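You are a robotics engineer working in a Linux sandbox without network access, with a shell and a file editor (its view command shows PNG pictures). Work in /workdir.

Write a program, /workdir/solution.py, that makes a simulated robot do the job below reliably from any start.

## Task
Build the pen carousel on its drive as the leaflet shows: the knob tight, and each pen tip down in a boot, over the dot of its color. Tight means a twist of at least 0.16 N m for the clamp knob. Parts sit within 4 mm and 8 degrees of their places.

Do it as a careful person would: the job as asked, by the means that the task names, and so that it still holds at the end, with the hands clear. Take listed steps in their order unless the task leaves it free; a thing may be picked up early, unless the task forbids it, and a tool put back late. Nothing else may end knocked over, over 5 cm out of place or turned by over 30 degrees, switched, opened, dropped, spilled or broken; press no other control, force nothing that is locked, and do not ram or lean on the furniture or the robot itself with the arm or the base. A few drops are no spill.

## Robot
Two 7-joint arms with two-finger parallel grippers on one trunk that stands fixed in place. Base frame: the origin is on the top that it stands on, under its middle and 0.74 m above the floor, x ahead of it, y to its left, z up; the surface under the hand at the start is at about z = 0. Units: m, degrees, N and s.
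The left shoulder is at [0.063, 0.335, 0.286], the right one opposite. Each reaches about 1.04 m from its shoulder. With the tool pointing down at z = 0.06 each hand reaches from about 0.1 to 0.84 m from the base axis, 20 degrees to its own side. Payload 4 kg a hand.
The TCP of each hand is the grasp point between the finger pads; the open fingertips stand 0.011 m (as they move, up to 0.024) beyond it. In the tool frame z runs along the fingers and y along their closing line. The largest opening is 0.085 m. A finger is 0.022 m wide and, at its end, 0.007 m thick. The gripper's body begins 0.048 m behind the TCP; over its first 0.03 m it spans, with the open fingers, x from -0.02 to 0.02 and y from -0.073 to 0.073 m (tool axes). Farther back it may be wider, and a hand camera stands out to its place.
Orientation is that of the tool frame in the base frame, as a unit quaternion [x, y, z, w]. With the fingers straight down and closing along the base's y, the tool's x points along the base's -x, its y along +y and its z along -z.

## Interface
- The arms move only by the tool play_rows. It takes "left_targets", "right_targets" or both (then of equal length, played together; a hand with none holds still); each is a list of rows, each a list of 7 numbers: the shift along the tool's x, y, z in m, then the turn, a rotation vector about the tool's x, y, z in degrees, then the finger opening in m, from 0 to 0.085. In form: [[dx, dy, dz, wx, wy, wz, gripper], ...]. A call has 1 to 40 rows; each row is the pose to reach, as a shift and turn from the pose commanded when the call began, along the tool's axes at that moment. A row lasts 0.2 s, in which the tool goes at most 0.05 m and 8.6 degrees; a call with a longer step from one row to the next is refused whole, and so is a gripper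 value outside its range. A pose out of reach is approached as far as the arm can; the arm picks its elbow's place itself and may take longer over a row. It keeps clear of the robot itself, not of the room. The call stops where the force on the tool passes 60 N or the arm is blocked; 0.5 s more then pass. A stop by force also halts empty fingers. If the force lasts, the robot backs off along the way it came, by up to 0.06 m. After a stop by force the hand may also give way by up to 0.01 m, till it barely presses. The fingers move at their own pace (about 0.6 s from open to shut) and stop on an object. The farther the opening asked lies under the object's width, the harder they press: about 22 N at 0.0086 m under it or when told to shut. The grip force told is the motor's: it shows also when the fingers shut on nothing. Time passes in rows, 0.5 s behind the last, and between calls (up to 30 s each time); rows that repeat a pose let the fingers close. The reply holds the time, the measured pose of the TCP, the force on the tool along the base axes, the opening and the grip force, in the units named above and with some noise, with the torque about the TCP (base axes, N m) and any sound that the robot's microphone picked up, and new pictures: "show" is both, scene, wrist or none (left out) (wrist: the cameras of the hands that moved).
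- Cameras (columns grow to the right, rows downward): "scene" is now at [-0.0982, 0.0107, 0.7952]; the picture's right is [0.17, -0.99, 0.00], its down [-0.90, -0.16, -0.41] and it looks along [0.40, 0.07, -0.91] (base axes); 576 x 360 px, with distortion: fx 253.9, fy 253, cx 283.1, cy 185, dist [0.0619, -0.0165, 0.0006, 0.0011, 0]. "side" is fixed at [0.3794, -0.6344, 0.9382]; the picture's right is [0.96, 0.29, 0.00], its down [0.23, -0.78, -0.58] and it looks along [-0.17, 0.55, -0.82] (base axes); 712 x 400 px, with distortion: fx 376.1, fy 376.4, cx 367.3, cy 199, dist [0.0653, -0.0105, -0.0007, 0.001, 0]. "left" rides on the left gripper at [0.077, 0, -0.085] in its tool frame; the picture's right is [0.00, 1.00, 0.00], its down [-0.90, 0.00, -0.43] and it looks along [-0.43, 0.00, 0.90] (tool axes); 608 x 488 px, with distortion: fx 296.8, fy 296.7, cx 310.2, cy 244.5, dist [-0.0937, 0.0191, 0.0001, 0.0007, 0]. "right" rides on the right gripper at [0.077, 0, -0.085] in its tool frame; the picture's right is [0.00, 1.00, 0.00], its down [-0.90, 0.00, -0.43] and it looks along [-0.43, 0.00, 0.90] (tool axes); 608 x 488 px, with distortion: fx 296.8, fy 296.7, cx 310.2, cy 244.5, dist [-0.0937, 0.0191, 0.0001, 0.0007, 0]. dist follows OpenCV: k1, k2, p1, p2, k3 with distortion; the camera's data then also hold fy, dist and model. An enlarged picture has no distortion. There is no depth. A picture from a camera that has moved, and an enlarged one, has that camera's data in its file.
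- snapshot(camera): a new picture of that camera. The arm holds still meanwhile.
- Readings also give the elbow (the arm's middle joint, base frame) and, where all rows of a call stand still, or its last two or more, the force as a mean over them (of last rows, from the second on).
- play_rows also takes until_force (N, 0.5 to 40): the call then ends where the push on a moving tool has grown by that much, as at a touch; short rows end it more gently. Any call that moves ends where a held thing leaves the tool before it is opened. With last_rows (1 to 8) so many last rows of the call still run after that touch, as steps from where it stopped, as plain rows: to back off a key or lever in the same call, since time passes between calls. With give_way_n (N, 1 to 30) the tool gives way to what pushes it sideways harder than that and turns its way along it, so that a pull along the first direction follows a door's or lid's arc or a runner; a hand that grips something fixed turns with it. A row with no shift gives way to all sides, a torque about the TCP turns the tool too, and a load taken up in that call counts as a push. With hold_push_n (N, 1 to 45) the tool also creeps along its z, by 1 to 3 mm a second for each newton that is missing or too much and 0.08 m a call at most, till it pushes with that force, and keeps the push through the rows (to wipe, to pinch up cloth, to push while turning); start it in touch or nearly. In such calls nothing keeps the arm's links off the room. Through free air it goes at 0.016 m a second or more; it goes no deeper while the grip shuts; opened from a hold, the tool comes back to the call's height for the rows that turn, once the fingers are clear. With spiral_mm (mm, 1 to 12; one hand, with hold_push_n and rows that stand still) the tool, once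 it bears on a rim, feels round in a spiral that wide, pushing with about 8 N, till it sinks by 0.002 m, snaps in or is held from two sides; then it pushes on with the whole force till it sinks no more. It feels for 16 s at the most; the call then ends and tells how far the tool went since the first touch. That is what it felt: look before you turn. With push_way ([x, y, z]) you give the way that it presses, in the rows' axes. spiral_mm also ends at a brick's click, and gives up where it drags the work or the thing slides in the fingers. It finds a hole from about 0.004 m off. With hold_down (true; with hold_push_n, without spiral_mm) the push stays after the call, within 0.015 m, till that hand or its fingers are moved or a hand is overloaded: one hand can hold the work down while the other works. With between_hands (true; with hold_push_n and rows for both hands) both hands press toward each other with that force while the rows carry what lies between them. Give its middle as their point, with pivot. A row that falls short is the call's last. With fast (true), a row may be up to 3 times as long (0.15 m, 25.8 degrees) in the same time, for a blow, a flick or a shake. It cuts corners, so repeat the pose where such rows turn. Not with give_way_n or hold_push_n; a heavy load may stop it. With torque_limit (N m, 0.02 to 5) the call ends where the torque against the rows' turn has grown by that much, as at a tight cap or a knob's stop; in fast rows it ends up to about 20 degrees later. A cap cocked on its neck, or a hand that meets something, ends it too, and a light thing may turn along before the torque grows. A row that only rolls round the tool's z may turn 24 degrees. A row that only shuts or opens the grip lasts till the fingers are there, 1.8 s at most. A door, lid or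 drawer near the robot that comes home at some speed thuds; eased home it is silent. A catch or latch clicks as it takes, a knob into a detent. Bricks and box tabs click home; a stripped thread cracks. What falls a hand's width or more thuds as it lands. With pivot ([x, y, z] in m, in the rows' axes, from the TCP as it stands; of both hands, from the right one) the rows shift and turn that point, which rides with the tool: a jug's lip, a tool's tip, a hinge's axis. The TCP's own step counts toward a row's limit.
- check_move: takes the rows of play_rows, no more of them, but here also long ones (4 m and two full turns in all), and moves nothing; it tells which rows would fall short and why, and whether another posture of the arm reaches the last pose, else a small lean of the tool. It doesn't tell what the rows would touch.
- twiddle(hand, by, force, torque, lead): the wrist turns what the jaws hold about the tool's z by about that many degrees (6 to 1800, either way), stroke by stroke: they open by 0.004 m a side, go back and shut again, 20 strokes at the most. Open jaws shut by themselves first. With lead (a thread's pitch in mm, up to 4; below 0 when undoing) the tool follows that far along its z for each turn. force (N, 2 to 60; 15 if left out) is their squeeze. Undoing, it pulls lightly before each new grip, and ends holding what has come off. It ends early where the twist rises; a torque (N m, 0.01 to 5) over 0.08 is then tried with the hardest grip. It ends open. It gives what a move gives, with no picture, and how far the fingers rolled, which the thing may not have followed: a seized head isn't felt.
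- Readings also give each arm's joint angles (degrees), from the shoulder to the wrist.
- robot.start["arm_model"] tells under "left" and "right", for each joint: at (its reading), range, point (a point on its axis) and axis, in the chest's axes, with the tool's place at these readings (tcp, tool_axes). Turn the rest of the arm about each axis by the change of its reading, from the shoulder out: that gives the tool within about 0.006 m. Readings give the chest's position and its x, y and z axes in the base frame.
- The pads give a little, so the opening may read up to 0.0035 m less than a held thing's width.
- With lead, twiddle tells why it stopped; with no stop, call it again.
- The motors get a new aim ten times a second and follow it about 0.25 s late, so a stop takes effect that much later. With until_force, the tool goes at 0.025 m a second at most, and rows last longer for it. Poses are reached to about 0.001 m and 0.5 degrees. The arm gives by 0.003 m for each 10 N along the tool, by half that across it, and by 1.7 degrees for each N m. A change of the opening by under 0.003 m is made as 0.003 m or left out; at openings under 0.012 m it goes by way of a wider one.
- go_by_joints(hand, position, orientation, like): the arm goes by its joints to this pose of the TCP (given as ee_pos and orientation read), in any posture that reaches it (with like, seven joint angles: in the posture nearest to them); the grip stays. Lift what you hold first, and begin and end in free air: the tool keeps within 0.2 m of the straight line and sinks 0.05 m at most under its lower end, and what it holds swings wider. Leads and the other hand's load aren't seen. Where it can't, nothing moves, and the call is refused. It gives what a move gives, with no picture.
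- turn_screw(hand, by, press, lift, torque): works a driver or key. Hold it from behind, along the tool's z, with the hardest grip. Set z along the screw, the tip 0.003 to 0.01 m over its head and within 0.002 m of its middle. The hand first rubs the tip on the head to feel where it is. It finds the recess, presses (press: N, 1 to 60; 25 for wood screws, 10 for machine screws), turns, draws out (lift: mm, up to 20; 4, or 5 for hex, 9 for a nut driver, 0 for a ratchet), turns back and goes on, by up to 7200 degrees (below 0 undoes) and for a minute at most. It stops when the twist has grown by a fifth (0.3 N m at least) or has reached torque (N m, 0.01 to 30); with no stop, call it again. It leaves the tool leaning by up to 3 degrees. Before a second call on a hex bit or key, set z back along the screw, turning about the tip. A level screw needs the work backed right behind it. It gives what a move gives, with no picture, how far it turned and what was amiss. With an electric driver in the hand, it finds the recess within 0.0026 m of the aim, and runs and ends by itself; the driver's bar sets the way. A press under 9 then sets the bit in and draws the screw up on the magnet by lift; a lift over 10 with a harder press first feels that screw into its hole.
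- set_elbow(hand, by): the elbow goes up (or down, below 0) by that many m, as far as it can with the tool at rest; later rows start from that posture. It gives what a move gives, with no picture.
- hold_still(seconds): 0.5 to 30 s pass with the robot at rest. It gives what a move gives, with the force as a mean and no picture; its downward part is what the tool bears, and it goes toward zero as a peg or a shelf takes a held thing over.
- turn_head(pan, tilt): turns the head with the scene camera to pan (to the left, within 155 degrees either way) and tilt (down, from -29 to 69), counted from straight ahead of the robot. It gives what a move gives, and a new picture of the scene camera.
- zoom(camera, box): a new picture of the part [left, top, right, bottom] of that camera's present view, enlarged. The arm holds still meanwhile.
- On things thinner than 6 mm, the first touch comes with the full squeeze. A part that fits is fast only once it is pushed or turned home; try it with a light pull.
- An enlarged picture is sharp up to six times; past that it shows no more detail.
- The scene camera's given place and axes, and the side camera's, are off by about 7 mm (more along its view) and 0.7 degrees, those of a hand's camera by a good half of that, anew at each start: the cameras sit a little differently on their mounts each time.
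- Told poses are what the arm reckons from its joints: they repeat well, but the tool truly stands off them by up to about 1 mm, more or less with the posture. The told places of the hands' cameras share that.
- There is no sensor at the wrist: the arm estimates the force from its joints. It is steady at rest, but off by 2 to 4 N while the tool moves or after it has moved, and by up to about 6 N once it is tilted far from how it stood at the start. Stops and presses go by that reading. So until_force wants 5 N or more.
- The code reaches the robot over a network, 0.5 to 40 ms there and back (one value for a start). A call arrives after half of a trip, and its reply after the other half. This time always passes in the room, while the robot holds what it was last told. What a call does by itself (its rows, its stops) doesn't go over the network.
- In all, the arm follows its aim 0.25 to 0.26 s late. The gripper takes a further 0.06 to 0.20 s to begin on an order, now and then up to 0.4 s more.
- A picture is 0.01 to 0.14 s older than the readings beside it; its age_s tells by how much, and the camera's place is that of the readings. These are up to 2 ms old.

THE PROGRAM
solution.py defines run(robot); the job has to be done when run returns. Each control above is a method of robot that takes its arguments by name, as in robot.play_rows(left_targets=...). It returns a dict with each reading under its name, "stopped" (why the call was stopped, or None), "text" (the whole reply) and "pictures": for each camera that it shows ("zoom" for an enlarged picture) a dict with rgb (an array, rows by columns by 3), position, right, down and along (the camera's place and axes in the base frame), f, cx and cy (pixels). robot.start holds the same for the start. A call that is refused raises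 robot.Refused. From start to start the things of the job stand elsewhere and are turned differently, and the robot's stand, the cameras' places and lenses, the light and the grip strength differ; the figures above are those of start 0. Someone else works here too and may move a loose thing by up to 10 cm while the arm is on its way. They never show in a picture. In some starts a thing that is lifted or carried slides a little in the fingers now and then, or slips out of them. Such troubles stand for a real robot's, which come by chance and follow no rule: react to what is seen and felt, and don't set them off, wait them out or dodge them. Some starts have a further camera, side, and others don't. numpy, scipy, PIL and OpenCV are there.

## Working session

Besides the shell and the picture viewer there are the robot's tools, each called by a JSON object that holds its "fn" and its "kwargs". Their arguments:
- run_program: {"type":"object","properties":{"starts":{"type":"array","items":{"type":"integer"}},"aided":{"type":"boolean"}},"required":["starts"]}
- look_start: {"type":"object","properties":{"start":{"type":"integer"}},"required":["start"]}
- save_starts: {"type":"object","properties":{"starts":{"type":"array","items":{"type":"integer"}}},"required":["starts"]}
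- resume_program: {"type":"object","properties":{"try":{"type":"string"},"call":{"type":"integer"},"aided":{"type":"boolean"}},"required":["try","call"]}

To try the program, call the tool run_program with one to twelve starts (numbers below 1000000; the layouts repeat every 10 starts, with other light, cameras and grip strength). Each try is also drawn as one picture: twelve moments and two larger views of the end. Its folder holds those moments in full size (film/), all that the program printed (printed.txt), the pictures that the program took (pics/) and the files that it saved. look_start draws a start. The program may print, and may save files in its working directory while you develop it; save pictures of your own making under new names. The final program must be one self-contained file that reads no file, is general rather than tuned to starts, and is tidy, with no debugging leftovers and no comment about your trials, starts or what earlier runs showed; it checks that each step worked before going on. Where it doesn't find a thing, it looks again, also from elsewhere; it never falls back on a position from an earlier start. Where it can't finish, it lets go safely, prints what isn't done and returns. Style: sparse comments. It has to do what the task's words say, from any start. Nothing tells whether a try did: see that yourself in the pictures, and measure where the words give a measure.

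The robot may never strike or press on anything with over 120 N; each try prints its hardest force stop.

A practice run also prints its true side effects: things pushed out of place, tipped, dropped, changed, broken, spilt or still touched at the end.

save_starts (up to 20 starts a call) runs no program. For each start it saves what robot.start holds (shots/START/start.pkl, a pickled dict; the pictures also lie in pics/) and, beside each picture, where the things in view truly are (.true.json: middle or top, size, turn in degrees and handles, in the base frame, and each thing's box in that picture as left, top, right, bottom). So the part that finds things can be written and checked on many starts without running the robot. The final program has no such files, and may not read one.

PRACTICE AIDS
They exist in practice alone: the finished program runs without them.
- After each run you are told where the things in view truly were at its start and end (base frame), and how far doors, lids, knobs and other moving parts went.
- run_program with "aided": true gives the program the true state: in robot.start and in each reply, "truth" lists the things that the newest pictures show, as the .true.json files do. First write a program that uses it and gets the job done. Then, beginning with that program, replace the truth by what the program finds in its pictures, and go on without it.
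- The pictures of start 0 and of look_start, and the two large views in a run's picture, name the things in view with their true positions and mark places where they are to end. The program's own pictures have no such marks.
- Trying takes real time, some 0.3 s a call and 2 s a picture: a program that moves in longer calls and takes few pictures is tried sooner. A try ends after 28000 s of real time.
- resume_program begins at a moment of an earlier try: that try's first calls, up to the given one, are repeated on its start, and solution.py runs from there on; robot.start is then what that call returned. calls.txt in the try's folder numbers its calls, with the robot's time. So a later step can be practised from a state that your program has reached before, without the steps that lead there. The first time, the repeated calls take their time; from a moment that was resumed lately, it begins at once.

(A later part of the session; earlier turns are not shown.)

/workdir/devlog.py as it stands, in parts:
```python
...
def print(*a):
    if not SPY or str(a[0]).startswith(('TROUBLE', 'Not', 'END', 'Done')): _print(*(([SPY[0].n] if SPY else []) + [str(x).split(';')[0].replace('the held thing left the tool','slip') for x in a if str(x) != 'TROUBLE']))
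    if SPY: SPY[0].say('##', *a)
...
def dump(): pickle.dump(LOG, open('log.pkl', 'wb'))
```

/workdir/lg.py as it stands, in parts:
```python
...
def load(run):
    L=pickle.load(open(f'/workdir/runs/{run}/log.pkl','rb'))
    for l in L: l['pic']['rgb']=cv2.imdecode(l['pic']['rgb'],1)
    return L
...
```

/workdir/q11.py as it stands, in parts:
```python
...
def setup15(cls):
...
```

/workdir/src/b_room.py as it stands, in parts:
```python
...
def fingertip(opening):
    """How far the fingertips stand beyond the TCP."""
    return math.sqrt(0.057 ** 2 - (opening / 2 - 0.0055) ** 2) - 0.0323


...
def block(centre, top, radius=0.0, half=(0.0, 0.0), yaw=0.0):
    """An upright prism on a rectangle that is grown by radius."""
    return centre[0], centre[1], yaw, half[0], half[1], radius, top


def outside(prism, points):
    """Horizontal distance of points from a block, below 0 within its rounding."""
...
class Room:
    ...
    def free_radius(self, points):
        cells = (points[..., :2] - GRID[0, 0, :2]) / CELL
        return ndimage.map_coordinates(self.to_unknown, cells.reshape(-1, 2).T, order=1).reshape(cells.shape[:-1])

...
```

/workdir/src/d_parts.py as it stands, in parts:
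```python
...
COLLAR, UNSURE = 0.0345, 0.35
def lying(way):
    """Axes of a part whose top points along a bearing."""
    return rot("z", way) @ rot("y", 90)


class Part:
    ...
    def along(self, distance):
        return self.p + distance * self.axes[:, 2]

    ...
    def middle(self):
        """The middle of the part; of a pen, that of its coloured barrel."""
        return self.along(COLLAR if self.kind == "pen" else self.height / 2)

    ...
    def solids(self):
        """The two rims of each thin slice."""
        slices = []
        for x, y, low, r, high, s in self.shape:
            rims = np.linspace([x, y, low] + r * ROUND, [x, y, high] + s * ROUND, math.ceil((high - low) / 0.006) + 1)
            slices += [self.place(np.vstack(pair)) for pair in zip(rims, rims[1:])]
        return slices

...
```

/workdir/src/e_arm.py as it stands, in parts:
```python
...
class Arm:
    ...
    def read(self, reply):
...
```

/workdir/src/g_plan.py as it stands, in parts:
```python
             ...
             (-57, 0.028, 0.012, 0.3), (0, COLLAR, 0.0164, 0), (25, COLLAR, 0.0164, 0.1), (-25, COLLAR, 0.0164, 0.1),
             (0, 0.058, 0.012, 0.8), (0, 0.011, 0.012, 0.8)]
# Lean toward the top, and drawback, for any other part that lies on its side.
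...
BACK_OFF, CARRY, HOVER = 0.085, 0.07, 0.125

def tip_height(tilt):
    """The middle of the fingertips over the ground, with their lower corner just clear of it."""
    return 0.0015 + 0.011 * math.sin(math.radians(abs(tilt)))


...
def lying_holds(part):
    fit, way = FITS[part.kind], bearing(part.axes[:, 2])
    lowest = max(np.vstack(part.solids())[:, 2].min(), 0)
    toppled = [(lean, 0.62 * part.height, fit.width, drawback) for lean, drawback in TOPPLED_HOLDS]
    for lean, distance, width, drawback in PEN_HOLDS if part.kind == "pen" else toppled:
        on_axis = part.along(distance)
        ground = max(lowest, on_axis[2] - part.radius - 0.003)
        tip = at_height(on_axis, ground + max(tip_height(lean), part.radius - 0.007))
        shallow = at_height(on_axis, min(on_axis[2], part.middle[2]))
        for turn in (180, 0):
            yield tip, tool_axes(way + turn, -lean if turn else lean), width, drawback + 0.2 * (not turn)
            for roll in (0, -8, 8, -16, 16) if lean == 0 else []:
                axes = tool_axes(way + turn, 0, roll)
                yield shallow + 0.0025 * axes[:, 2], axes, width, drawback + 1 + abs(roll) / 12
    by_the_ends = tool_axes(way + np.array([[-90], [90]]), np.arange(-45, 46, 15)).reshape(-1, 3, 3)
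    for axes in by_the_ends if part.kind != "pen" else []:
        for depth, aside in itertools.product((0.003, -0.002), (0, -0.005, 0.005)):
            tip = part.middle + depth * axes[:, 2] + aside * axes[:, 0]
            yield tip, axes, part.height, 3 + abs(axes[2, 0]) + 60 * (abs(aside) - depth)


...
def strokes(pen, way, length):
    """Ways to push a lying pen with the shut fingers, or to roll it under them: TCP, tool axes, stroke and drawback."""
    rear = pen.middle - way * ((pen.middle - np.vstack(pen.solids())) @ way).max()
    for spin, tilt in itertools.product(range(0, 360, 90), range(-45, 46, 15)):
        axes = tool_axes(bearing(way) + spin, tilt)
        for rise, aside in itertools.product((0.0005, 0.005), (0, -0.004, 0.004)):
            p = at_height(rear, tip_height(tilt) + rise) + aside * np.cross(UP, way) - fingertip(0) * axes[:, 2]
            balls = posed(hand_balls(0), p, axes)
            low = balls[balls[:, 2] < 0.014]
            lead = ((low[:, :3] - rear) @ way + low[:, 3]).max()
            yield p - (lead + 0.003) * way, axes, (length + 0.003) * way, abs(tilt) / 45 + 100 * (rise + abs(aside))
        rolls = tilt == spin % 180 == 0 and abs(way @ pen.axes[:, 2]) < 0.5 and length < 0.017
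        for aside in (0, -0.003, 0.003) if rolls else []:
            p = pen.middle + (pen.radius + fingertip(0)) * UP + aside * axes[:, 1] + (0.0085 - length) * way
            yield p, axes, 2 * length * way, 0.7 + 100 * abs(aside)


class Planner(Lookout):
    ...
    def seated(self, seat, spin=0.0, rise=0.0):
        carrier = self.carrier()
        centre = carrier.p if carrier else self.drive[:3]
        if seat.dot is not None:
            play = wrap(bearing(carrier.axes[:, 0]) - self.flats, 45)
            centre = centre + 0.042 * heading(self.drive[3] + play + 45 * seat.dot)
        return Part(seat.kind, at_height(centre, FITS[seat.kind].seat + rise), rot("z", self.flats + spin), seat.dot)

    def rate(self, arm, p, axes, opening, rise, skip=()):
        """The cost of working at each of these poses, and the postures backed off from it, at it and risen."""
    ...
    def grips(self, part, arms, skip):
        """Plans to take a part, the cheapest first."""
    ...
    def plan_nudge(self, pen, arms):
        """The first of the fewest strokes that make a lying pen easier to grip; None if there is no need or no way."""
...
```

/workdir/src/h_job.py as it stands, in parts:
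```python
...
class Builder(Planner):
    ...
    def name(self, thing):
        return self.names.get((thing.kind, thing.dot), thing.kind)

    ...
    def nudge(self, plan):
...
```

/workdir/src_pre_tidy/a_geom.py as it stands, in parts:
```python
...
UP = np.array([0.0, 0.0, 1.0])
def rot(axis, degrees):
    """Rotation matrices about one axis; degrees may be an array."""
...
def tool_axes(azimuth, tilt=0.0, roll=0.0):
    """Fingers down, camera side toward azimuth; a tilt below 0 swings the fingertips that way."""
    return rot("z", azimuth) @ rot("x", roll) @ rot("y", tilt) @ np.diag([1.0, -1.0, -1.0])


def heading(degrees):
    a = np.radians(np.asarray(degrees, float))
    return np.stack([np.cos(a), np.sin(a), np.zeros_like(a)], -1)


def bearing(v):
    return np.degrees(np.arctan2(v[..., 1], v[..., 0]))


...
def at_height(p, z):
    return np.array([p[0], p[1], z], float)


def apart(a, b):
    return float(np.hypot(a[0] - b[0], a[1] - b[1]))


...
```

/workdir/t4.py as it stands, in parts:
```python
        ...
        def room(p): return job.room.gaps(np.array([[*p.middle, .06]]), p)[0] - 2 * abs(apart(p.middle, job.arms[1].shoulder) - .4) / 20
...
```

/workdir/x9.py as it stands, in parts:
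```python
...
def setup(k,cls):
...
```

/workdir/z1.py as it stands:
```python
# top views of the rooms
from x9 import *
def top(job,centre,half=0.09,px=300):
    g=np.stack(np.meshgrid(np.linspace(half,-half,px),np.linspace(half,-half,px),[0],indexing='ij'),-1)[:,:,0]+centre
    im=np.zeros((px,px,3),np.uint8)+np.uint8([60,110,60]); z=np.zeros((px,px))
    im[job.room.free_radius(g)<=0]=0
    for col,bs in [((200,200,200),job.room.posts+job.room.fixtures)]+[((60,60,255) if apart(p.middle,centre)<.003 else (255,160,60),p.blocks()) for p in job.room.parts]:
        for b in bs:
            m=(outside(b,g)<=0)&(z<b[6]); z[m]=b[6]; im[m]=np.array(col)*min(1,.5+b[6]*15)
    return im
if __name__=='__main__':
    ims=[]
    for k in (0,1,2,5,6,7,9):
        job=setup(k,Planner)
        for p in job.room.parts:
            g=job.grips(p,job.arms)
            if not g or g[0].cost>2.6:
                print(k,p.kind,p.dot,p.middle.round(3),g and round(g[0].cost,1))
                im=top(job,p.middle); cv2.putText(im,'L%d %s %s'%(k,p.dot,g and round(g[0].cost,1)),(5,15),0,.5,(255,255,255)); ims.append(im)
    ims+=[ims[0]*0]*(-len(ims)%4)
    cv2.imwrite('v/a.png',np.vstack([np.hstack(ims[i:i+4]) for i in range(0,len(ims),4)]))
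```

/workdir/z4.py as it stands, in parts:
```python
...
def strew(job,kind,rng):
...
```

View /workdir/v/a.png

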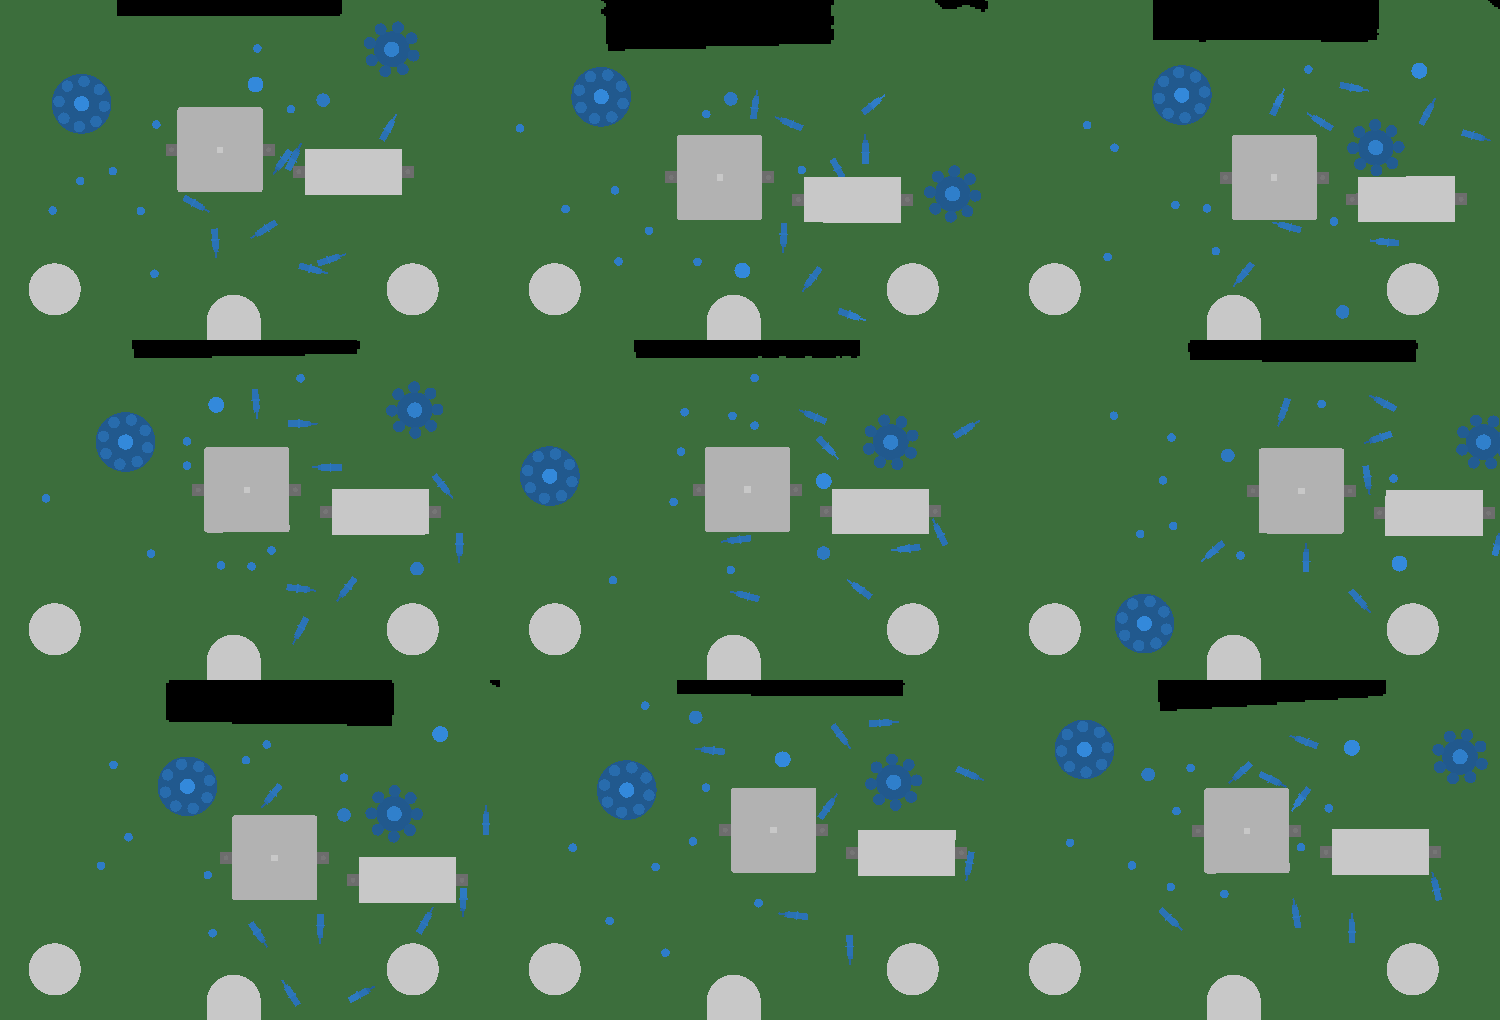

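```bash
cd /workdir && cat > q13.py <<'EOF'
# coverage: pens with neither grip nor nudge.  q13.py N seed layouts...
from z4 import *
def fill(job,kind):
    job.room.parts=[]
    for seat in SEATS[:{'pen':12,'boot':1,'wheel':0,'sleeve':9,'guide':10,'knob':11}[kind]]:
        x=job.seated(seat); x.fitted=True; job.room.parts.append(x)
if __name__=='__main__':
    kind,n,seed=sys.argv[1],int(sys.argv[2]),int(sys.argv[3]); rng=np.random.default_rng(seed); out=[]; t=time.time(); N=0
    for k in map(int,sys.argv[4:]):
        job=setup(k,Builder); fill(job,kind)
        for i in range(n):
            p=strew(job,kind,rng); p.dot=0; job.room.parts.append(p); g=job.grips(p,job.arms,[p]); N+=1
            if not g or g[0].cost>4:
                nd=job.plan_nudge(p,job.arms)
                out.append((k,p.kind,p.p,p.axes,g[0].cost if g else 99,nd.cost if nd else 99))
            job.room.parts.remove(p)
    print(N,'hard',len(out),'no grip',sum(o[4]==99 for o in out),'nothing',sum(o[4]==99==o[5] for o in out),'%.0fs'%(time.time()-t))
    pickle.dump(out,open(f'v/hard_{kind}{seed}.pkl','wb'))
EOF
export OMP_NUM_THREADS=1 OPENBLAS_NUM_THREADS=1; (python3 q13.py pen 100 1 0 1 2 3 5 & python3 q13.py pen 120 2 6 7 8 9; wait)
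```

```text
480 hard 28 no grip 18 nothing 4 365s
500 hard 19 no grip 17 nothing 9 557s
```

```bash
cd /workdir && cat > q14.py <<'EOF'
from q13 import *
def cases(files,only=True):
    for f in files:
        for k,kind,p,axes,g,nd in pickle.load(open(f,'rb')):
            if not only or g==99==nd: yield k,Part(kind,p,axes,0),g,nd
def sheet(ims,n=6):
    ims+=[ims[0]*0]*(-len(ims)%n); cv2.imwrite('v/a.png',np.vstack([np.hstack(ims[i:i+n]) for i in range(0,len(ims),n)]))
if __name__=='__main__':
    ims=[]; jobs={}
    for i,(k,p,g,nd) in enumerate(cases(sys.argv[1:])):
        job=jobs.setdefault(k,None) or setup(k,Builder); jobs[k]=job; fill(job,p.kind); job.room.parts.append(p)
        im=top(job,p.middle,.12,240); cv2.putText(im,'%d L%d %s'%(i,k,p.middle[:2].round(2)),(5,15),0,.5,(255,255,255)); ims.append(im)
    sheet(ims,5)
EOF
python3 q14.py v/hard_pen1.pkl v/hard_pen2.pkl
```

```text
(no output)
```

View /workdir/v/a.png

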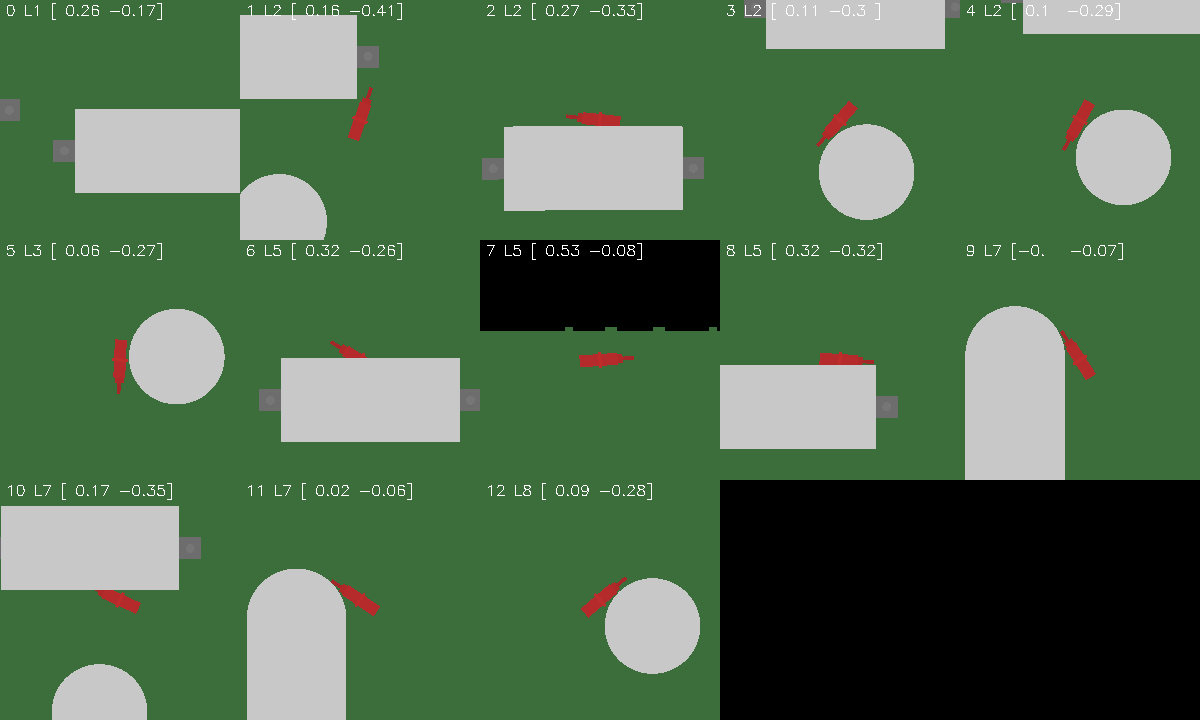

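```bash
cd /workdir && cp -r src src_ctx8
cat > q15.py <<'EOF'
from q14 import *
from q11 import setup15
def dense(part):
    way=bearing(part.axes[:,2]); out=[]
    for lean in (-57,-45,-35,-20,0,20,35,45,57):
      for roll in (0,-8,8,-16,16,-25,25):
        for turn in (180,0):
            axes=tool_axes(way+turn)@rot('x',roll)@np.eye(3)
            axes=tool_axes(way+turn,-lean if turn else lean,roll)
            s=part.axes[:,2]
            for depth in (0.001,0.003,-0.002):
              for d in np.arange(0.008,0.062,0.003):
                tip=part.along(d)+depth*axes[:,2]
                # pad coverage along the axis
                t=np.arange(0,.0551,.0005); rel=(part.along(t[:,None])-tip)@axes
                cov=(np.abs(rel[:,0])<.0105)&(rel[:,2]<-.0015)
                near=(np.abs(rel[:,0])<.011+.004)&(rel[:,2]<.005)
                col=(t>.033)&(t<.036)
                if cov[col].all(): out.append((tip,axes,.0164,0,(lean,roll,d,depth)))
                elif not near[col].any() and cov[t>.0167].sum()>=8: out.append((tip,axes,.012,0,(lean,roll,d,depth)))
    return out
if __name__=='__main__':
    jobs={}
    C=list(cases(['v/hard_pen1.pkl','v/hard_pen2.pkl']))
    j=setup15(Builder); jobs[15]=j; C.append((15,next(p for p in j.room.parts if p.kind=='pen' and p.dot==3),99,99))
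    for i,(k,p,g,nd) in enumerate(C):
        job=jobs.setdefault(k,None) or setup(k,Builder); jobs[k]=job; fill(job,p.kind); job.room.parts.append(p)
        H=dense(p); res=[]
        for w in (.012,.0164):
            h=[x for x in H if x[2]==w]; tips=np.array([x[0] for x in h]); axes=np.array([x[1] for x in h]); P=tips-fingertip(w)*axes[...,2]
            for arm in job.arms:
                c,q=job.rate(arm,P,axes,w+.004,CARRY,[p])
                res+=[(round(c[n],1),arm.name[0],w,)+h[n][4] for n in np.flatnonzero(np.isfinite(c))]
        res.sort(); print(i,len(H),len(res),[(r[0],r[1],r[2],r[3],r[4],round(r[5]*1e3),r[6]) for r in res[:3]])
EOF
python3 q15.py | sed 's/np.float64//g'
```

```text
0 2448 0 []
1 2448 42 [((0.0), 'r', 0.012, -20, -25, 56, 0.001), ((0.0), 'r', 0.012, -20, -25, 59, 0.001), ((0.0), 'r', 0.012, -20, 25, 56, 0.001)]
2 2450 0 []
3 2450 0 []
4 2450 0 []
5 2450 0 []
6 2450 0 []
7 2450 0 []
8 2450 0 []
9 2450 0 []
10 2450 0 []
11 2450 6 [((0.5), 'l', 0.012, 0, -25, 59, 0.003), ((0.6), 'l', 0.012, 0, 25, 59, 0.003), ((1.2), 'l', 0.012, 0, -25, 56, 0.003)]
12 2448 0 []
13 2436 96 [((0.0), 'r', 0.012, 0, -25, 11, 0.003), ((0.0), 'r', 0.012, 0, -25, 14, 0.003), ((0.0), 'r', 0.012, 0, 25, 11, 0.003)]
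```

```bash
cd /workdir && cat > q16.py <<'EOF'
from q14 import *
rows=[]
for k in (0,1,2,3,5,6,7,8,9):
    job=setup(k,Planner); r=job.room
    for p in r.parts:
        c=p.along(p.height/2); pts=np.vstack(p.solids())
        big={'drive':r.fixtures[0],'rack':r.rack,'base':min(r.posts,key=lambda b:outside(b,c))}
        n=min(big,key=lambda n:outside(big[n],c))
        o=min((q for q in r.parts if q is not p),key=lambda q:apart(q.along(q.height/2),c)-q.radius)
        rows.append((p.kind,k,n,outside(big[n],c)*1e3,outside(big[n],pts).min()*1e3,o.kind,(apart(o.along(o.height/2),c))*1e3,p.axes[2,2],r.free_radius(c)*1e3))
for kind in ('pen','boot'):
    R=sorted((x for x in rows if x[0]==kind),key=lambda x:x[3])
    print(kind,len(R)); 
    for x in R[:22 if kind=='pen' else 10]: print('  L%d %s centre %.0f gap %.0f | %s %.0f | pitch %.2f'%x[1:8])
    print(' nearest other', sorted(round(x[6]) for x in R)[:20]); print(' to unknown',sorted(round(x[8]) for x in R)[:10])
print([(x[0],x[2],round(x[4]),round(x[8])) for x in rows if x[0] not in('pen','boot') and (x[4]<35 or x[8]<70)])
print([(x[0],x[1],round(x[3])) for x in rows if x[2]=='base' and x[3]<70])
EOF
python3 q16.py; python3 - <<'EOF'
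import json,glob
for s in (5,15):
    f=sorted(glob.glob(f'/workdir/shots/{s}/pics/*scene*.true.json'))[0]
    d=json.load(open(f)); d=d if isinstance(d,list) else d.get('things',d)
    print(s,[ (t.get('name'),t.get('middle') or t.get('top'),t.get('turn',t.get('yaw'))) for t in d if 'pen' in str(t.get('name'))][:6])
EOF
```

```text
pen 72
  L1 rack centre 9 gap 0 | pen 64 | pitch 0.07
  L2 drive centre 11 gap 3 | boot 88 | pitch -0.09
  L7 rack centre 13 gap 5 | pen 76 | pitch 0.18
  L9 drive centre 14 gap 2 | pen 61 | pitch 0.09
  L5 drive centre 14 gap 5 | boot 56 | pitch -0.00
  L5 rack centre 18 gap 5 | pen 69 | pitch -0.06
  L0 rack centre 19 gap 9 | pen 26 | pitch 0.08
  L9 drive centre 20 gap 4 | boot 55 | pitch -0.25
  L8 drive centre 23 gap 2 | guide 128 | pitch -0.01
  L0 drive centre 23 gap 4 | pen 79 | pitch -0.00
  L9 rack centre 24 gap 5 | pen 173 | pitch 0.05
  L8 rack centre 25 gap 17 | pen 169 | pitch 0.03
  L5 rack centre 26 gap 17 | pen 69 | pitch -0.18
  L3 rack centre 27 gap 16 | pen 116 | pitch -0.03
  L2 drive centre 27 gap 18 | pen 84 | pitch -0.11
  L9 drive centre 28 gap 9 | pen 63 | pitch 0.10
  L6 rack centre 31 gap 24 | guide 186 | pitch 0.19
  L7 rack centre 31 gap 7 | pen 76 | pitch -0.01
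  L7 drive centre 35 gap 13 | boot 81 | pitch 0.08
  L0 drive centre 35 gap 19 | pen 26 | pitch 0.11
  L2 rack centre 36 gap 28 | boot 100 | pitch -0.13
  L6 rack centre 38 gap 27 | boot 48 | pitch 0.10
 nearest other [26, 26, 39, 39, 46, 48, 52, 53, 55, 56, 60, 61, 61, 63, 64, 64, 66, 66, 66, 67]
 to unknown [49, 71, 73, 75, 85, 88, 92, 104, 106, 107]
boot 72
  L1 rack centre 13 gap 5 | pen 70 | pitch 1.00
  L6 rack centre 21 gap 13 | pen 48 | pitch 1.00
  L9 drive centre 21 gap 13 | pen 88 | pitch 1.00
  L3 drive centre 32 gap 24 | boot 45 | pitch 1.00
  L2 drive centre 33 gap 25 | pen 88 | pitch 1.00
  L3 drive centre 33 gap 25 | boot 47 | pitch 1.00
  L3 drive centre 35 gap 27 | boot 45 | pitch 1.00
  L9 drive centre 38 gap 30 | boot 99 | pitch 1.00
  L1 drive centre 38 gap 30 | sleeve 53 | pitch 1.00
  L0 drive centre 39 gap 31 | wheel 143 | pitch 1.00
 nearest other [45, 45, 45, 45, 47, 47, 48, 48, 48, 52, 53, 53, 55, 57, 59, 59, 60, 62, 63, 63]
 to unknown [37, 38, 41, 55, 60, 63, 66, 77, 95, 100]
[('knob', 'drive', 27, 126), ('knob', 'base', 31, 413), ('guide', 'rack', 0, 195), ('sleeve', 'rack', 25, 359), ('guide', 'rack', 34, 167), ('knob', 'rack', 6, 227), ('guide', 'rack', 27, 161), ('sleeve', 'drive', 134, 43)]
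[('knob', 1, 46), ('boot', 2, 66), ('pen', 2, 38), ('pen', 6, 61), ('pen', 7, 55), ('pen', 7, 55)]
5 [('pen guide', None, -28.0), ('black plotter pen', None, 132.0), ('red plotter pen', None, 8.0), ('green plotter pen', None, -15.0), ('blue plotter pen', None, -35.0), ('purple plotter pen', None, -147.0)]
15 [('pen guide', None, -28.0), ('black plotter pen', None, 132.0), ('red plotter pen', None, 8.0), ('green plotter pen', None, -15.0), ('blue plotter pen', None, -35.0), ('purple plotter pen', None, -147.0)]
```

```bash
cd /workdir && cat > q17.py <<'EOF'
# coverage with the placement seen in the real layouts. q17.py kind N seed layouts
from q14 import *
def strew2(job,kind,rng):
    r=job.room; rack=r.rack; drive=r.fixtures[0]
    legs=[block(np.array(rack[:2])+[0,s*.085],.03,0,(.005,.042),90) for s in(-1,1)]
    while True:
        c=np.array([rack[0]+.04,rack[1]+.09,0]) if kind in('pen','knob','sleeve','guide') else at_height(job.drive,0)+[0,.1,0]
        c=c+.3*np.sqrt(rng.uniform())*heading(rng.uniform(0,360)); way=rng.uniform(0,360)
        p=Part('pen',c+.0082*UP-.0275*heading(way),lying(way),0) if kind=='pen' else Part(kind,c,rot('z',way))
        pts=np.vstack(p.solids()); rad=0 if kind=='pen' else p.radius-.008
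        if c[0]<0 or r.free_radius(c)<.035+rad or min(outside(b,c) for b in r.posts)<.035+rad or min(outside(b,c) for b in (rack,drive))<.008+rad: continue
        if min(outside(b,pts).min() for b in legs+[b for b in r.fixtures if b is not rack or kind!='pen'])<.0005: continue
        return p
if __name__=='__main__':
    kind,n,seed=sys.argv[1],int(sys.argv[2]),int(sys.argv[3]); rng=np.random.default_rng(seed); out=[]; t=time.time(); N=0
    for k in map(int,sys.argv[4:]):
        job=setup(k,Builder); fill(job,kind); r=job.room
        for i in range(n):
            p=strew2(job,kind,rng); N+=1; c=p.middle
            if min(outside(b,c) for b in (r.rack,r.fixtures[0]))>.04+p.radius and min(outside(b,c) for b in r.posts)>.16 and r.free_radius(c)>.08: continue
            r.parts.append(p); g=job.grips(p,job.arms,[p])
            if not g or g[0].cost>4:
                nd=job.plan_nudge(p,job.arms) if not g else None
                out.append((k,p.kind,p.p,p.axes,g[0].cost if g else 99,nd.cost if nd else 99))
            r.parts.remove(p)
    print(kind,N,'hard',len(out),'no grip',sum(o[4]==99 for o in out),'nothing',sum(o[4]==99==o[5] for o in out),'%.0fs'%(time.time()-t))
    pickle.dump(out,open(f'v/hard_{kind}{seed}.pkl','wb'))
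EOF
export OMP_NUM_THREADS=1 OPENBLAS_NUM_THREADS=1; (python3 q17.py pen 200 3 0 1 2 3 5 & python3 q17.py pen 250 4 6 7 8 9; wait); python3 q14.py v/hard_pen3.pkl v/hard_pen4.pkl
```

```text
pen 1000 hard 26 no grip 17 nothing 2 277s
pen 1000 hard 34 no grip 26 nothing 7 390s
```

View /workdir/v/a.png

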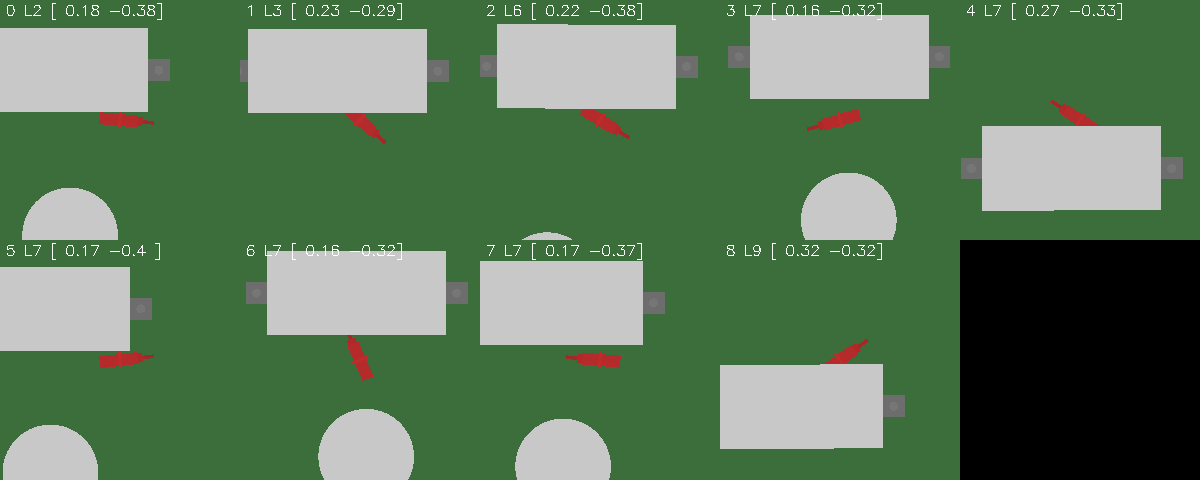

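```bash
cd /workdir && cat > q18.py <<'EOF'
from q15 import *
if __name__=='__main__':
    jobs={}; out=[]
    C=[c for c in cases(sys.argv[1:2],False) if c[2]==99]
    for i,(k,p,g,nd) in enumerate(C):
        job=jobs.setdefault(k,None) or setup(k,Builder); jobs[k]=job; fill(job,p.kind); job.room.parts.append(p)
        H=dense(p); res=[]
        for w in (.012,.0164):
            h=[x for x in H if x[2]==w]; tips=np.array([x[0] for x in h]); axes=np.array([x[1] for x in h]); P=tips-fingertip(w)*axes[...,2]
            for arm in job.arms:
                c,q=job.rate(arm,P,axes,w+.004,CARRY,[p])
                res+=[(round(c[n],1),arm.name[0],w,)+h[n][4] for n in np.flatnonzero(np.isfinite(c))]
        res.sort(); out.append((k,p.p,p.axes,nd,res))
        print(i,'L%d'%k,p.middle[:2].round(2),'nudge %.0f'%nd,len(res),' '.join('[%.1f %s w%.0f l%d r%d d%.0f z%.0f]'%(r[0],r[1],r[2]*1e3,r[3],abs(r[4]),r[5]*1e3,r[6]*1e3) for r in res[:5:2]))
    pickle.dump(out,open(sys.argv[1]+'.dense','wb'))
EOF
export OMP_NUM_THREADS=1 OPENBLAS_NUM_THREADS=1; (python3 q18.py v/hard_pen3.pkl > v/o1.txt & python3 q18.py v/hard_pen4.pkl > v/o2.txt; wait); cat v/o1.txt v/o2.txt
```

```text
0 L0 [ 0.22 -0.29] nudge 4 4 [2.4 l w12 l20 r8 d53 z3] [2.7 l w12 l0 r0 d59 z3]
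1 L1 [ 0.16 -0.24] nudge 5 2 [3.0 l w12 l-20 r16 d59 z1]
2 L1 [ 0.14 -0.38] nudge 4 30 [0.0 r w12 l45 r16 d41 z-2] [0.3 r w12 l45 r16 d44 z-2] [0.8 r w16 l45 r16 d26 z-2]
3 L1 [ 0.18 -0.34] nudge 4 165 [0.0 r w12 l-35 r25 d59 z-2] [0.0 r w12 l-20 r25 d56 z1] [0.0 r w12 l-20 r25 d53 z1]
4 L1 [0.17 0.08] nudge 5 0 
5 L1 [ 0.33 -0.06] nudge 5 8 [1.6 l w12 l0 r25 d11 z3] [1.6 r w12 l0 r25 d11 z3] [2.2 l w12 l0 r25 d14 z3]
6 L1 [0.36 0.06] nudge 7 0 
7 L2 [ 0.13 -0.42] nudge 3 89 [0.0 r w12 l-35 r25 d56 z-2] [0.1 r w12 l-35 r8 d56 z-2] [0.1 r w12 l-35 r8 d59 z-2]
8 L2 [ 0.18 -0.38] nudge 99 0 
9 L2 [ 0.15 -0.38] nudge 5 66 [0.1 r w12 l-35 r25 d56 z-2] [0.1 r w12 l-35 r16 d56 z-2] [0.1 r w12 l-35 r8 d56 z-2]
10 L2 [ 0.36 -0.08] nudge 4 0 
11 L3 [ 0.15 -0.4 ] nudge 4 46 [0.0 r w12 l-20 r25 d53 z1] [0.1 r w12 l-20 r25 d56 z1] [0.1 r w12 l-20 r25 d56 z1]
12 L3 [ 0.52 -0.03] nudge 5 96 [0.2 l w12 l0 r25 d53 z3] [0.2 l w12 l0 r25 d59 z3] [0.2 l w12 l0 r25 d56 z3]
13 L3 [ 0.23 -0.29] nudge 99 1 [2.4 l w12 l20 r25 d11 z1]
14 L3 [ 0.22 -0.21] nudge 9 0 
15 L3 [0.52 0.02] nudge 3 94 [0.1 l w12 l-20 r25 d53 z1] [0.1 l w12 l-20 r25 d59 z1] [0.1 l w12 l0 r25 d14 z3]
16 L3 [0.52 0.04] nudge 4 94 [0.1 l w12 l0 r25 d11 z3] [0.1 l w12 l0 r25 d17 z3] [0.1 r w12 l0 r25 d14 z3]
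0 L6 [ 0.21 -0.37] nudge 7 24 [1.3 r w12 l45 r16 d44 z-2] [1.6 r w12 l45 r8 d44 z-2] [1.7 r w12 l45 r8 d44 z-2]
1 L6 [ 0.21 -0.38] nudge 5 60 [0.5 r w12 l-45 r8 d26 z-2] [0.7 r w12 l-45 r8 d29 z-2] [0.8 r w12 l-45 r16 d26 z-2]
2 L6 [ 0.22 -0.38] nudge 99 8 [1.5 r w12 l-57 r8 d26 z-2] [3.3 l w12 l20 r16 d11 z1] [3.6 l w12 l20 r25 d11 z1]
3 L6 [ 0.51 -0.22] nudge 3 90 [0.2 r w12 l-35 r25 d56 z-2] [0.2 r w12 l-20 r25 d53 z1] [0.2 r w12 l-20 r25 d59 z1]
4 L6 [ 0.22 -0.33] nudge 5 0 
5 L6 [ 0.52 -0.29] nudge 3 48 [0.1 r w12 l-45 r16 d26 z-2] [0.2 r w12 l-45 r16 d29 z-2] [0.4 r w12 l0 r25 d11 z3]
6 L6 [ 0.22 -0.33] nudge 7 1 [3.7 l w12 l20 r25 d11 z1]
7 L7 [ 0.08 -0.02] nudge 4 76 [0.1 l w12 l0 r25 d11 z3] [0.1 r w12 l0 r25 d11 z3] [0.1 r w12 l35 r25 d44 z-2]
8 L7 [ 0.16 -0.32] nudge 99 0 
9 L7 [ 0.22 -0.17] nudge 7 0 
10 L7 [ 0.27 -0.33] nudge 99 2 [2.0 r w12 l0 r25 d11 z3]
11 L7 [ 0.17 -0.4 ] nudge 99 0 
12 L7 [ 0.16 -0.32] nudge 99 63 [0.7 r w12 l-35 r25 d56 z-2] [1.0 l w12 l-20 r25 d53 z1] [1.0 l w12 l-20 r8 d53 z1]
13 L7 [ 0.16 -0.3 ] nudge 7 18 [1.7 r w12 l45 r16 d11 z-2] [1.9 l w12 l35 r8 d8 z-2] [2.1 l w12 l35 r8 d11 z-2]
14 L7 [ 0.47 -0.07] nudge 4 93 [0.1 l w12 l-20 r25 d53 z1] [0.1 l w12 l-20 r25 d59 z1] [0.1 l w12 l-20 r25 d56 z1]
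15 L7 [ 0.17 -0.37] nudge 99 0 
16 L7 [ 0.14 -0.37] nudge 4 7 [1.1 r w12 l-35 r8 d23 z1] [1.6 r w12 l-45 r8 d59 z-2] [2.1 r w12 l-35 r0 d23 z1]
17 L7 [ 0.35 -0.04] nudge 6 0 
18 L8 [ 0.41 -0.05] nudge 4 0 
19 L8 [ 0.27 -0.16] nudge 4 0 
20 L8 [ 0.52 -0.08] nudge 5 92 [0.2 l w12 l0 r25 d53 z3] [0.2 l w12 l0 r25 d59 z3] [0.2 l w12 l0 r25 d56 z3]
21 L9 [ 0.51 -0.06] nudge 3 71 [0.1 l w12 l0 r25 d14 z3] [0.2 l w12 l-20 r25 d53 z1] [0.2 l w12 l0 r25 d11 z3]
22 L9 [ 0.5  -0.02] nudge 3 95 [0.1 l w12 l0 r25 d53 z3] [0.1 l w12 l0 r25 d59 z3] [0.1 l w12 l35 r25 d14 z-2]
23 L9 [ 0.32 -0.32] nudge 99 0 
24 L9 [ 0.52 -0.22] nudge 3 73 [0.2 r w12 l-35 r25 d56 z-2] [0.2 r w12 l0 r25 d11 z3] [0.2 r w12 l0 r25 d17 z3]
25 L9 [ 0.41 -0.06] nudge 4 0 
```

```bash
cd /workdir && python3 - <<'EOF'
import re
s=open('src/g_plan.py').read()
s=s.replace('''             (0, 0.058, 0.012, 0.8), (0, 0.011, 0.012, 0.8)]''','''             (0, 0.058, 0.012, 0.8), (0, 0.011, 0.012, 0.8), (20, 0.0175, 0.012, 0.6), (35, 0.015, 0.012, 0.8),
             (-20, 0.052, 0.012, 0.6), (-35, 0.055, 0.012, 0.8), (20, 0.011, 0.012, 1)]''')
s=s.replace('''def tip_height(tilt):
    """The middle of the fingertips over the ground, with their lower corner just clear of it."""
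    return 0.0015 + 0.011 * math.sin(math.radians(abs(tilt)))
''','''def tip_height(tilt, roll=0, opening=0.0):
    """The middle of the fingertips over the ground, with their lowest corner just clear of it."""
    return 0.0015 + np.sin(np.radians(np.abs([tilt, roll]))) @ [0.011, opening / 2 + 0.005]
''')
s=s.replace('''        shallow = at_height(on_axis, min(on_axis[2], part.middle[2]))
        for turn in (180, 0):
            yield tip, tool_axes(way + turn, -lean if turn else lean), width, drawback + 0.2 * (not turn)
            for roll in (0, -8, 8, -16, 16) if lean == 0 else []:
                axes = tool_axes(way + turn, 0, roll)
                yield shallow + 0.0025 * axes[:, 2], axes, width, drawback + 1 + abs(roll) / 12
''','''        centre = at_height(on_axis, min(on_axis[2], part.middle[2]))
        for turn, tilt in ((180, -lean), (0, lean)):
            yield tip, tool_axes(way + turn, tilt), width, drawback + 0.2 * (not turn)
            for roll in (-24, -16, -8, 8, 16, 24) + (0,) * (lean == 0):
                depth = min(max(centre[2] - ground - tip_height(lean, roll, width), 0.002 - abs(lean) / 8000), 0.0025)
                yield (centre + depth * tool_axes(way + turn, 0, roll)[:, 2], tool_axes(way + turn, tilt, roll), width,
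                       drawback + 1 + abs(roll) / 12 + abs(lean) / 60)
''')
s=s.replace('''    for spin, tilt in itertools.product(range(0, 360, 90), range(-45, 46, 15)):
        axes = tool_axes(bearing(way) + spin, tilt)
        for rise, aside in itertools.product((0.0005, 0.005), (0, -0.004, 0.004)):
            p = at_height(rear, tip_height(tilt) + rise) + aside * np.cross(UP, way) - fingertip(0) * axes[:, 2]
''','''    leans = [(tilt, 0) for tilt in range(-45, 46, 15)] + [(0, roll) for roll in (-35, -20, 20, 35)]
    for spin, (tilt, roll) in itertools.product(range(0, 360, 90), leans):
        axes = tool_axes(bearing(way) + spin, tilt, roll)
        for rise, aside in itertools.product((0.0005, 0.005), (0, -0.004, 0.004, -0.009, 0.009)):
            p = at_height(rear, tip_height(tilt, roll) + rise) + aside * np.cross(UP, way) - fingertip(0) * axes[:, 2]
''')
s=s.replace('''            yield p - (lead + 0.003) * way, axes, (length + 0.003) * way, abs(tilt) / 45 + 100 * (rise + abs(aside))
        rolls = tilt == spin % 180 == 0 and''','''            drawback = abs(tilt) / 45 + abs(roll) / 25 + 100 * rise + (150 * aside) ** 2
            yield p - (lead + 0.003) * way, axes, (length + 0.003) * way, drawback
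        rolls = tilt == roll == spin % 180 == 0 and''')
open('src/g_plan.py','w').write(s)
EOF
cat > q19.py <<'EOF'
from q14 import *
if __name__=='__main__':
    jobs={}
    C=[c for c in cases(sys.argv[1:2],False) if c[2]==99]
    for i,(k,p,g,nd) in enumerate(C):
        if len(sys.argv)>2 and str(i) not in sys.argv[2:]: continue
        job=jobs.setdefault(k,None) or setup(k,Builder); jobs[k]=job; fill(job,p.kind); job.room.parts.append(p); t=time.time()
        G=job.grips(p,job.arms,[p]); t1=time.time()-t; n=job.plan_nudge(p,job.arms) if nd==99 else None
        d=lambda x:'%.1f %s t%.0f r%.0f'%(x.cost,x.arm.name[0],tilt(x.axes),np.degrees(np.arcsin(x.axes[2,1]))) if x else '-'
        print(i,'L%d'%k,p.middle[:2].round(2),'was %.0f'%nd,'| grip',d(G[0] if G else None),'| nudge',d(n),'%.1f %.0fs'%(t1,time.time()-t),flush=True)
EOF
export OMP_NUM_THREADS=1 OPENBLAS_NUM_THREADS=1; (python3 q19.py v/hard_pen3.pkl > v/o1.txt & python3 q19.py v/hard_pen4.pkl > v/o2.txt; wait); cat v/o1.txt v/o2.txt
```

```text
0 L0 [ 0.22 -0.29] was 4 | grip 7.0 l t20 r-16 | nudge - 0.5 0s
1 L1 [ 0.16 -0.24] was 5 | grip 8.3 l t-20 r16 | nudge - 0.5 0s
2 L1 [ 0.14 -0.38] was 4 | grip 3.8 r t-45 r-16 | nudge - 0.5 0s
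3 L1 [ 0.18 -0.34] was 4 | grip 2.1 l t-20 r0 | nudge - 0.5 1s
4 L1 [0.17 0.08] was 5 | grip 6.6 r t-20 r24 | nudge - 0.5 1s
5 L1 [ 0.33 -0.06] was 5 | grip 6.4 l t-20 r24 | nudge - 0.5 0s
6 L1 [0.36 0.06] was 7 | grip - | nudge - 0.5 1s
7 L2 [ 0.13 -0.42] was 3 | grip 1.4 r t-35 r0 | nudge - 0.5 1s
8 L2 [ 0.18 -0.38] was 99 | grip - | nudge 9.3 l t0 r20 0.5 12s
9 L2 [ 0.15 -0.38] was 5 | grip 2.5 r t35 r0 | nudge - 0.5 1s
10 L2 [ 0.36 -0.08] was 4 | grip - | nudge - 0.5 0s
11 L3 [ 0.15 -0.4 ] was 4 | grip 3.5 r t-25 r16 | nudge - 0.5 0s
12 L3 [ 0.52 -0.03] was 5 | grip 3.8 l t0 r-24 | nudge - 0.5 1s
13 L3 [ 0.23 -0.29] was 99 | grip 7.8 l t20 r-24 | nudge - 0.4 1s
14 L3 [ 0.22 -0.21] was 9 | grip - | nudge - 0.5 1s
15 L3 [0.52 0.02] was 3 | grip 3.4 l t0 r-24 | nudge - 0.5 1s
16 L3 [0.52 0.04] was 4 | grip 3.6 l t0 r-24 | nudge - 0.5 1s
0 L6 [ 0.21 -0.37] was 7 | grip 5.3 r t-45 r-8 | nudge - 0.5 0s
1 L6 [ 0.21 -0.38] was 5 | grip 4.2 l t20 r0 | nudge - 0.5 1s
2 L6 [ 0.22 -0.38] was 99 | grip 6.5 r t57 r16 | nudge - 0.5 5s
3 L6 [ 0.51 -0.22] was 3 | grip 3.9 l t0 r-24 | nudge - 0.5 1s
4 L6 [ 0.22 -0.33] was 5 | grip - | nudge - 0.5 0s
5 L6 [ 0.52 -0.29] was 3 | grip 3.9 r t-40 r-16 | nudge - 0.5 1s
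6 L6 [ 0.22 -0.33] was 7 | grip 9.4 l t-20 r24 | nudge - 0.5 1s
7 L7 [ 0.08 -0.02] was 4 | grip 3.3 l t-20 r16 | nudge - 0.5 1s
8 L7 [ 0.16 -0.32] was 99 | grip - | nudge 6.5 l t-15 r0 0.5 17s
9 L7 [ 0.22 -0.17] was 7 | grip - | nudge - 0.5 0s
10 L7 [ 0.27 -0.33] was 99 | grip 7.0 r t0 r-24 | nudge - 0.5 1s
11 L7 [ 0.17 -0.4 ] was 99 | grip - | nudge 10.1 r t0 r-35 0.4 8s
12 L7 [ 0.16 -0.32] was 99 | grip 2.0 l t-20 r0 | nudge - 0.5 1s
13 L7 [ 0.16 -0.3 ] was 7 | grip 6.7 l t35 r-8 | nudge - 0.5 0s
14 L7 [ 0.47 -0.07] was 4 | grip 3.4 l t0 r-24 | nudge - 0.5 1s
15 L7 [ 0.17 -0.37] was 99 | grip - | nudge - 0.4 88s
16 L7 [ 0.14 -0.37] was 4 | grip 4.7 r t-40 r-8 | nudge - 0.4 0s
17 L7 [ 0.35 -0.04] was 6 | grip - | nudge - 0.4 0s
18 L8 [ 0.41 -0.05] was 4 | grip - | nudge - 0.4 0s
19 L8 [ 0.27 -0.16] was 4 | grip - | nudge - 0.4 0s
20 L8 [ 0.52 -0.08] was 5 | grip 3.6 l t0 r-24 | nudge - 0.4 0s
21 L9 [ 0.51 -0.06] was 3 | grip 3.5 l t0 r-24 | nudge - 0.4 0s
22 L9 [ 0.5  -0.02] was 3 | grip 3.6 l t0 r-24 | nudge - 0.4 0s
23 L9 [ 0.32 -0.32] was 99 | grip - | nudge - 0.3 1s
24 L9 [ 0.52 -0.22] was 3 | grip 3.9 l t0 r-24 | nudge - 0.4 0s
25 L9 [ 0.41 -0.06] was 4 | grip - | nudge - 0.4 0s
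```

```bash
cd /workdir && python3 - <<'EOF'
s=open('src/g_plan.py').read()
s=s.replace('''            for roll in (-24, -16, -8, 8, 16, 24) + (0,) * (lean == 0):
                depth = min(max(centre[2] - ground - tip_height(lean, roll, width), 0.002 - abs(lean) / 8000), 0.0025)
''','''            for roll in (0, -8, 8, -16, 16, -24, 24) if lean == 0 else (-8, 8, -16, 16, -24, 24) * (distance != COLLAR):
                depth = min(centre[2] - ground - tip_height(lean, roll, width), 0.0025)
''')
open('src/g_plan.py','w').write(s)
EOF
cat mk.sh; cat t3.py; cat devlog.py | head -70
```

```text
#!/bin/sh
cat src/*.py devlog.py ${1:-t3.py} > solution.py && python -m py_compile solution.py
final_run = run
def run(robot):
    robot = Spy(robot)
    try: final_run(robot)
    finally: dump()


# ---- development only
import pickle, time as _time
np.set_printoptions(precision=4, suppress=True, linewidth=200)
LOG = []
class Spy:
    def __init__(s, robot):
        s.r = robot; s.Refused = robot.Refused; s.start = dict(robot.start); s.n = 0; s.t = s.start.get('clock', 0); s.last = s.start
        if 'arm_model' not in s.start or 'left' not in s.start.get('pictures', {}) or 'right' not in s.start.get('pictures', {}):
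            z = pickle.load(open('/workdir/shots/0/start.pkl', 'rb'))
            s.start['arm_model'] = z['arm_model']; s.start['pictures'] = z['pictures']
        SPY.append(s); s.f = open('trace.txt', 'w'); s.truth = s.start.get('truth')
    def say(s, *a):
        _print(*a, file=s.f); s.f.flush()
    def __getattr__(s, name):
        def call(**kw):
            try: o = getattr(s.r, name)(**kw)
            except s.Refused as e:
                s.say('   REFUSED', name, {k: np.round(v, 3) for k, v in kw.items() if k in ('position', 'like')}, e); raise
            s.n += 1
            h = kw.get('hand') or kw.get('camera') or ('left' if 'left_targets' in kw else 'right')
            if o.get('truth'): s.truth = o['truth']
            if name in ('zoom', 'snapshot'):
                pic = dict(o['pictures'].get('zoom') or o['pictures'][h])
                pic['rgb'] = cv2.imencode('.png', pic['rgb'])[1]
                LOG.append(dict(n=s.n, hand=h, pic=pic, truth=o.get('truth'), read={k[len(h) + 1:]: v for k, v in s.last.items() if k.startswith(h)}))
                s.say(s.n, name, h[0], kw.get('box'), '#', len(LOG) - 1)
            else:
                s.last = o; dt = o['clock'] - s.t; s.t = o['clock']
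                opt = {k: v for k, v in kw.items() if k not in ('hand', 'left_targets', 'right_targets', 'position', 'orientation', 'like')}
                rows = kw.get(h + '_targets')
                s.say(s.n, name[:4], h[0], '%.0f+%.1f' % (s.t, dt), np.array(o[h + '_ee_pos']), 'q', np.round(o[h + '_joint angles']).astype(int), 'F', o[h + '_ft_force'], 'w', o[h + '_width'], o[h + '_finger_force'],
                      (len(rows), np.round(np.array(rows[-1])[[0, 1, 2, 6]] * 1000, 1).tolist()) if rows else '', opt or '', o['stopped'] or '',
                      *[l for l in o['text'].split('\n') if l and not l.startswith(('clock', 'left_', 'right_', 'chest', 'head', 'stopped')) and 'joints allow' not in l])
            return o
        return call
_print = print
def print(*a):
    if not SPY or str(a[0]).startswith(('TROUBLE', 'Not', 'END', 'Done')): _print(*(([SPY[0].n] if SPY else []) + [str(x).split(';')[0].replace('the held thing left the tool','slip') for x in a if str(x) != 'TROUBLE']))
    if SPY: SPY[0].say('##', *a)
SPY = []
def dump(): pickle.dump(LOG, open('log.pkl', 'wb'))
```

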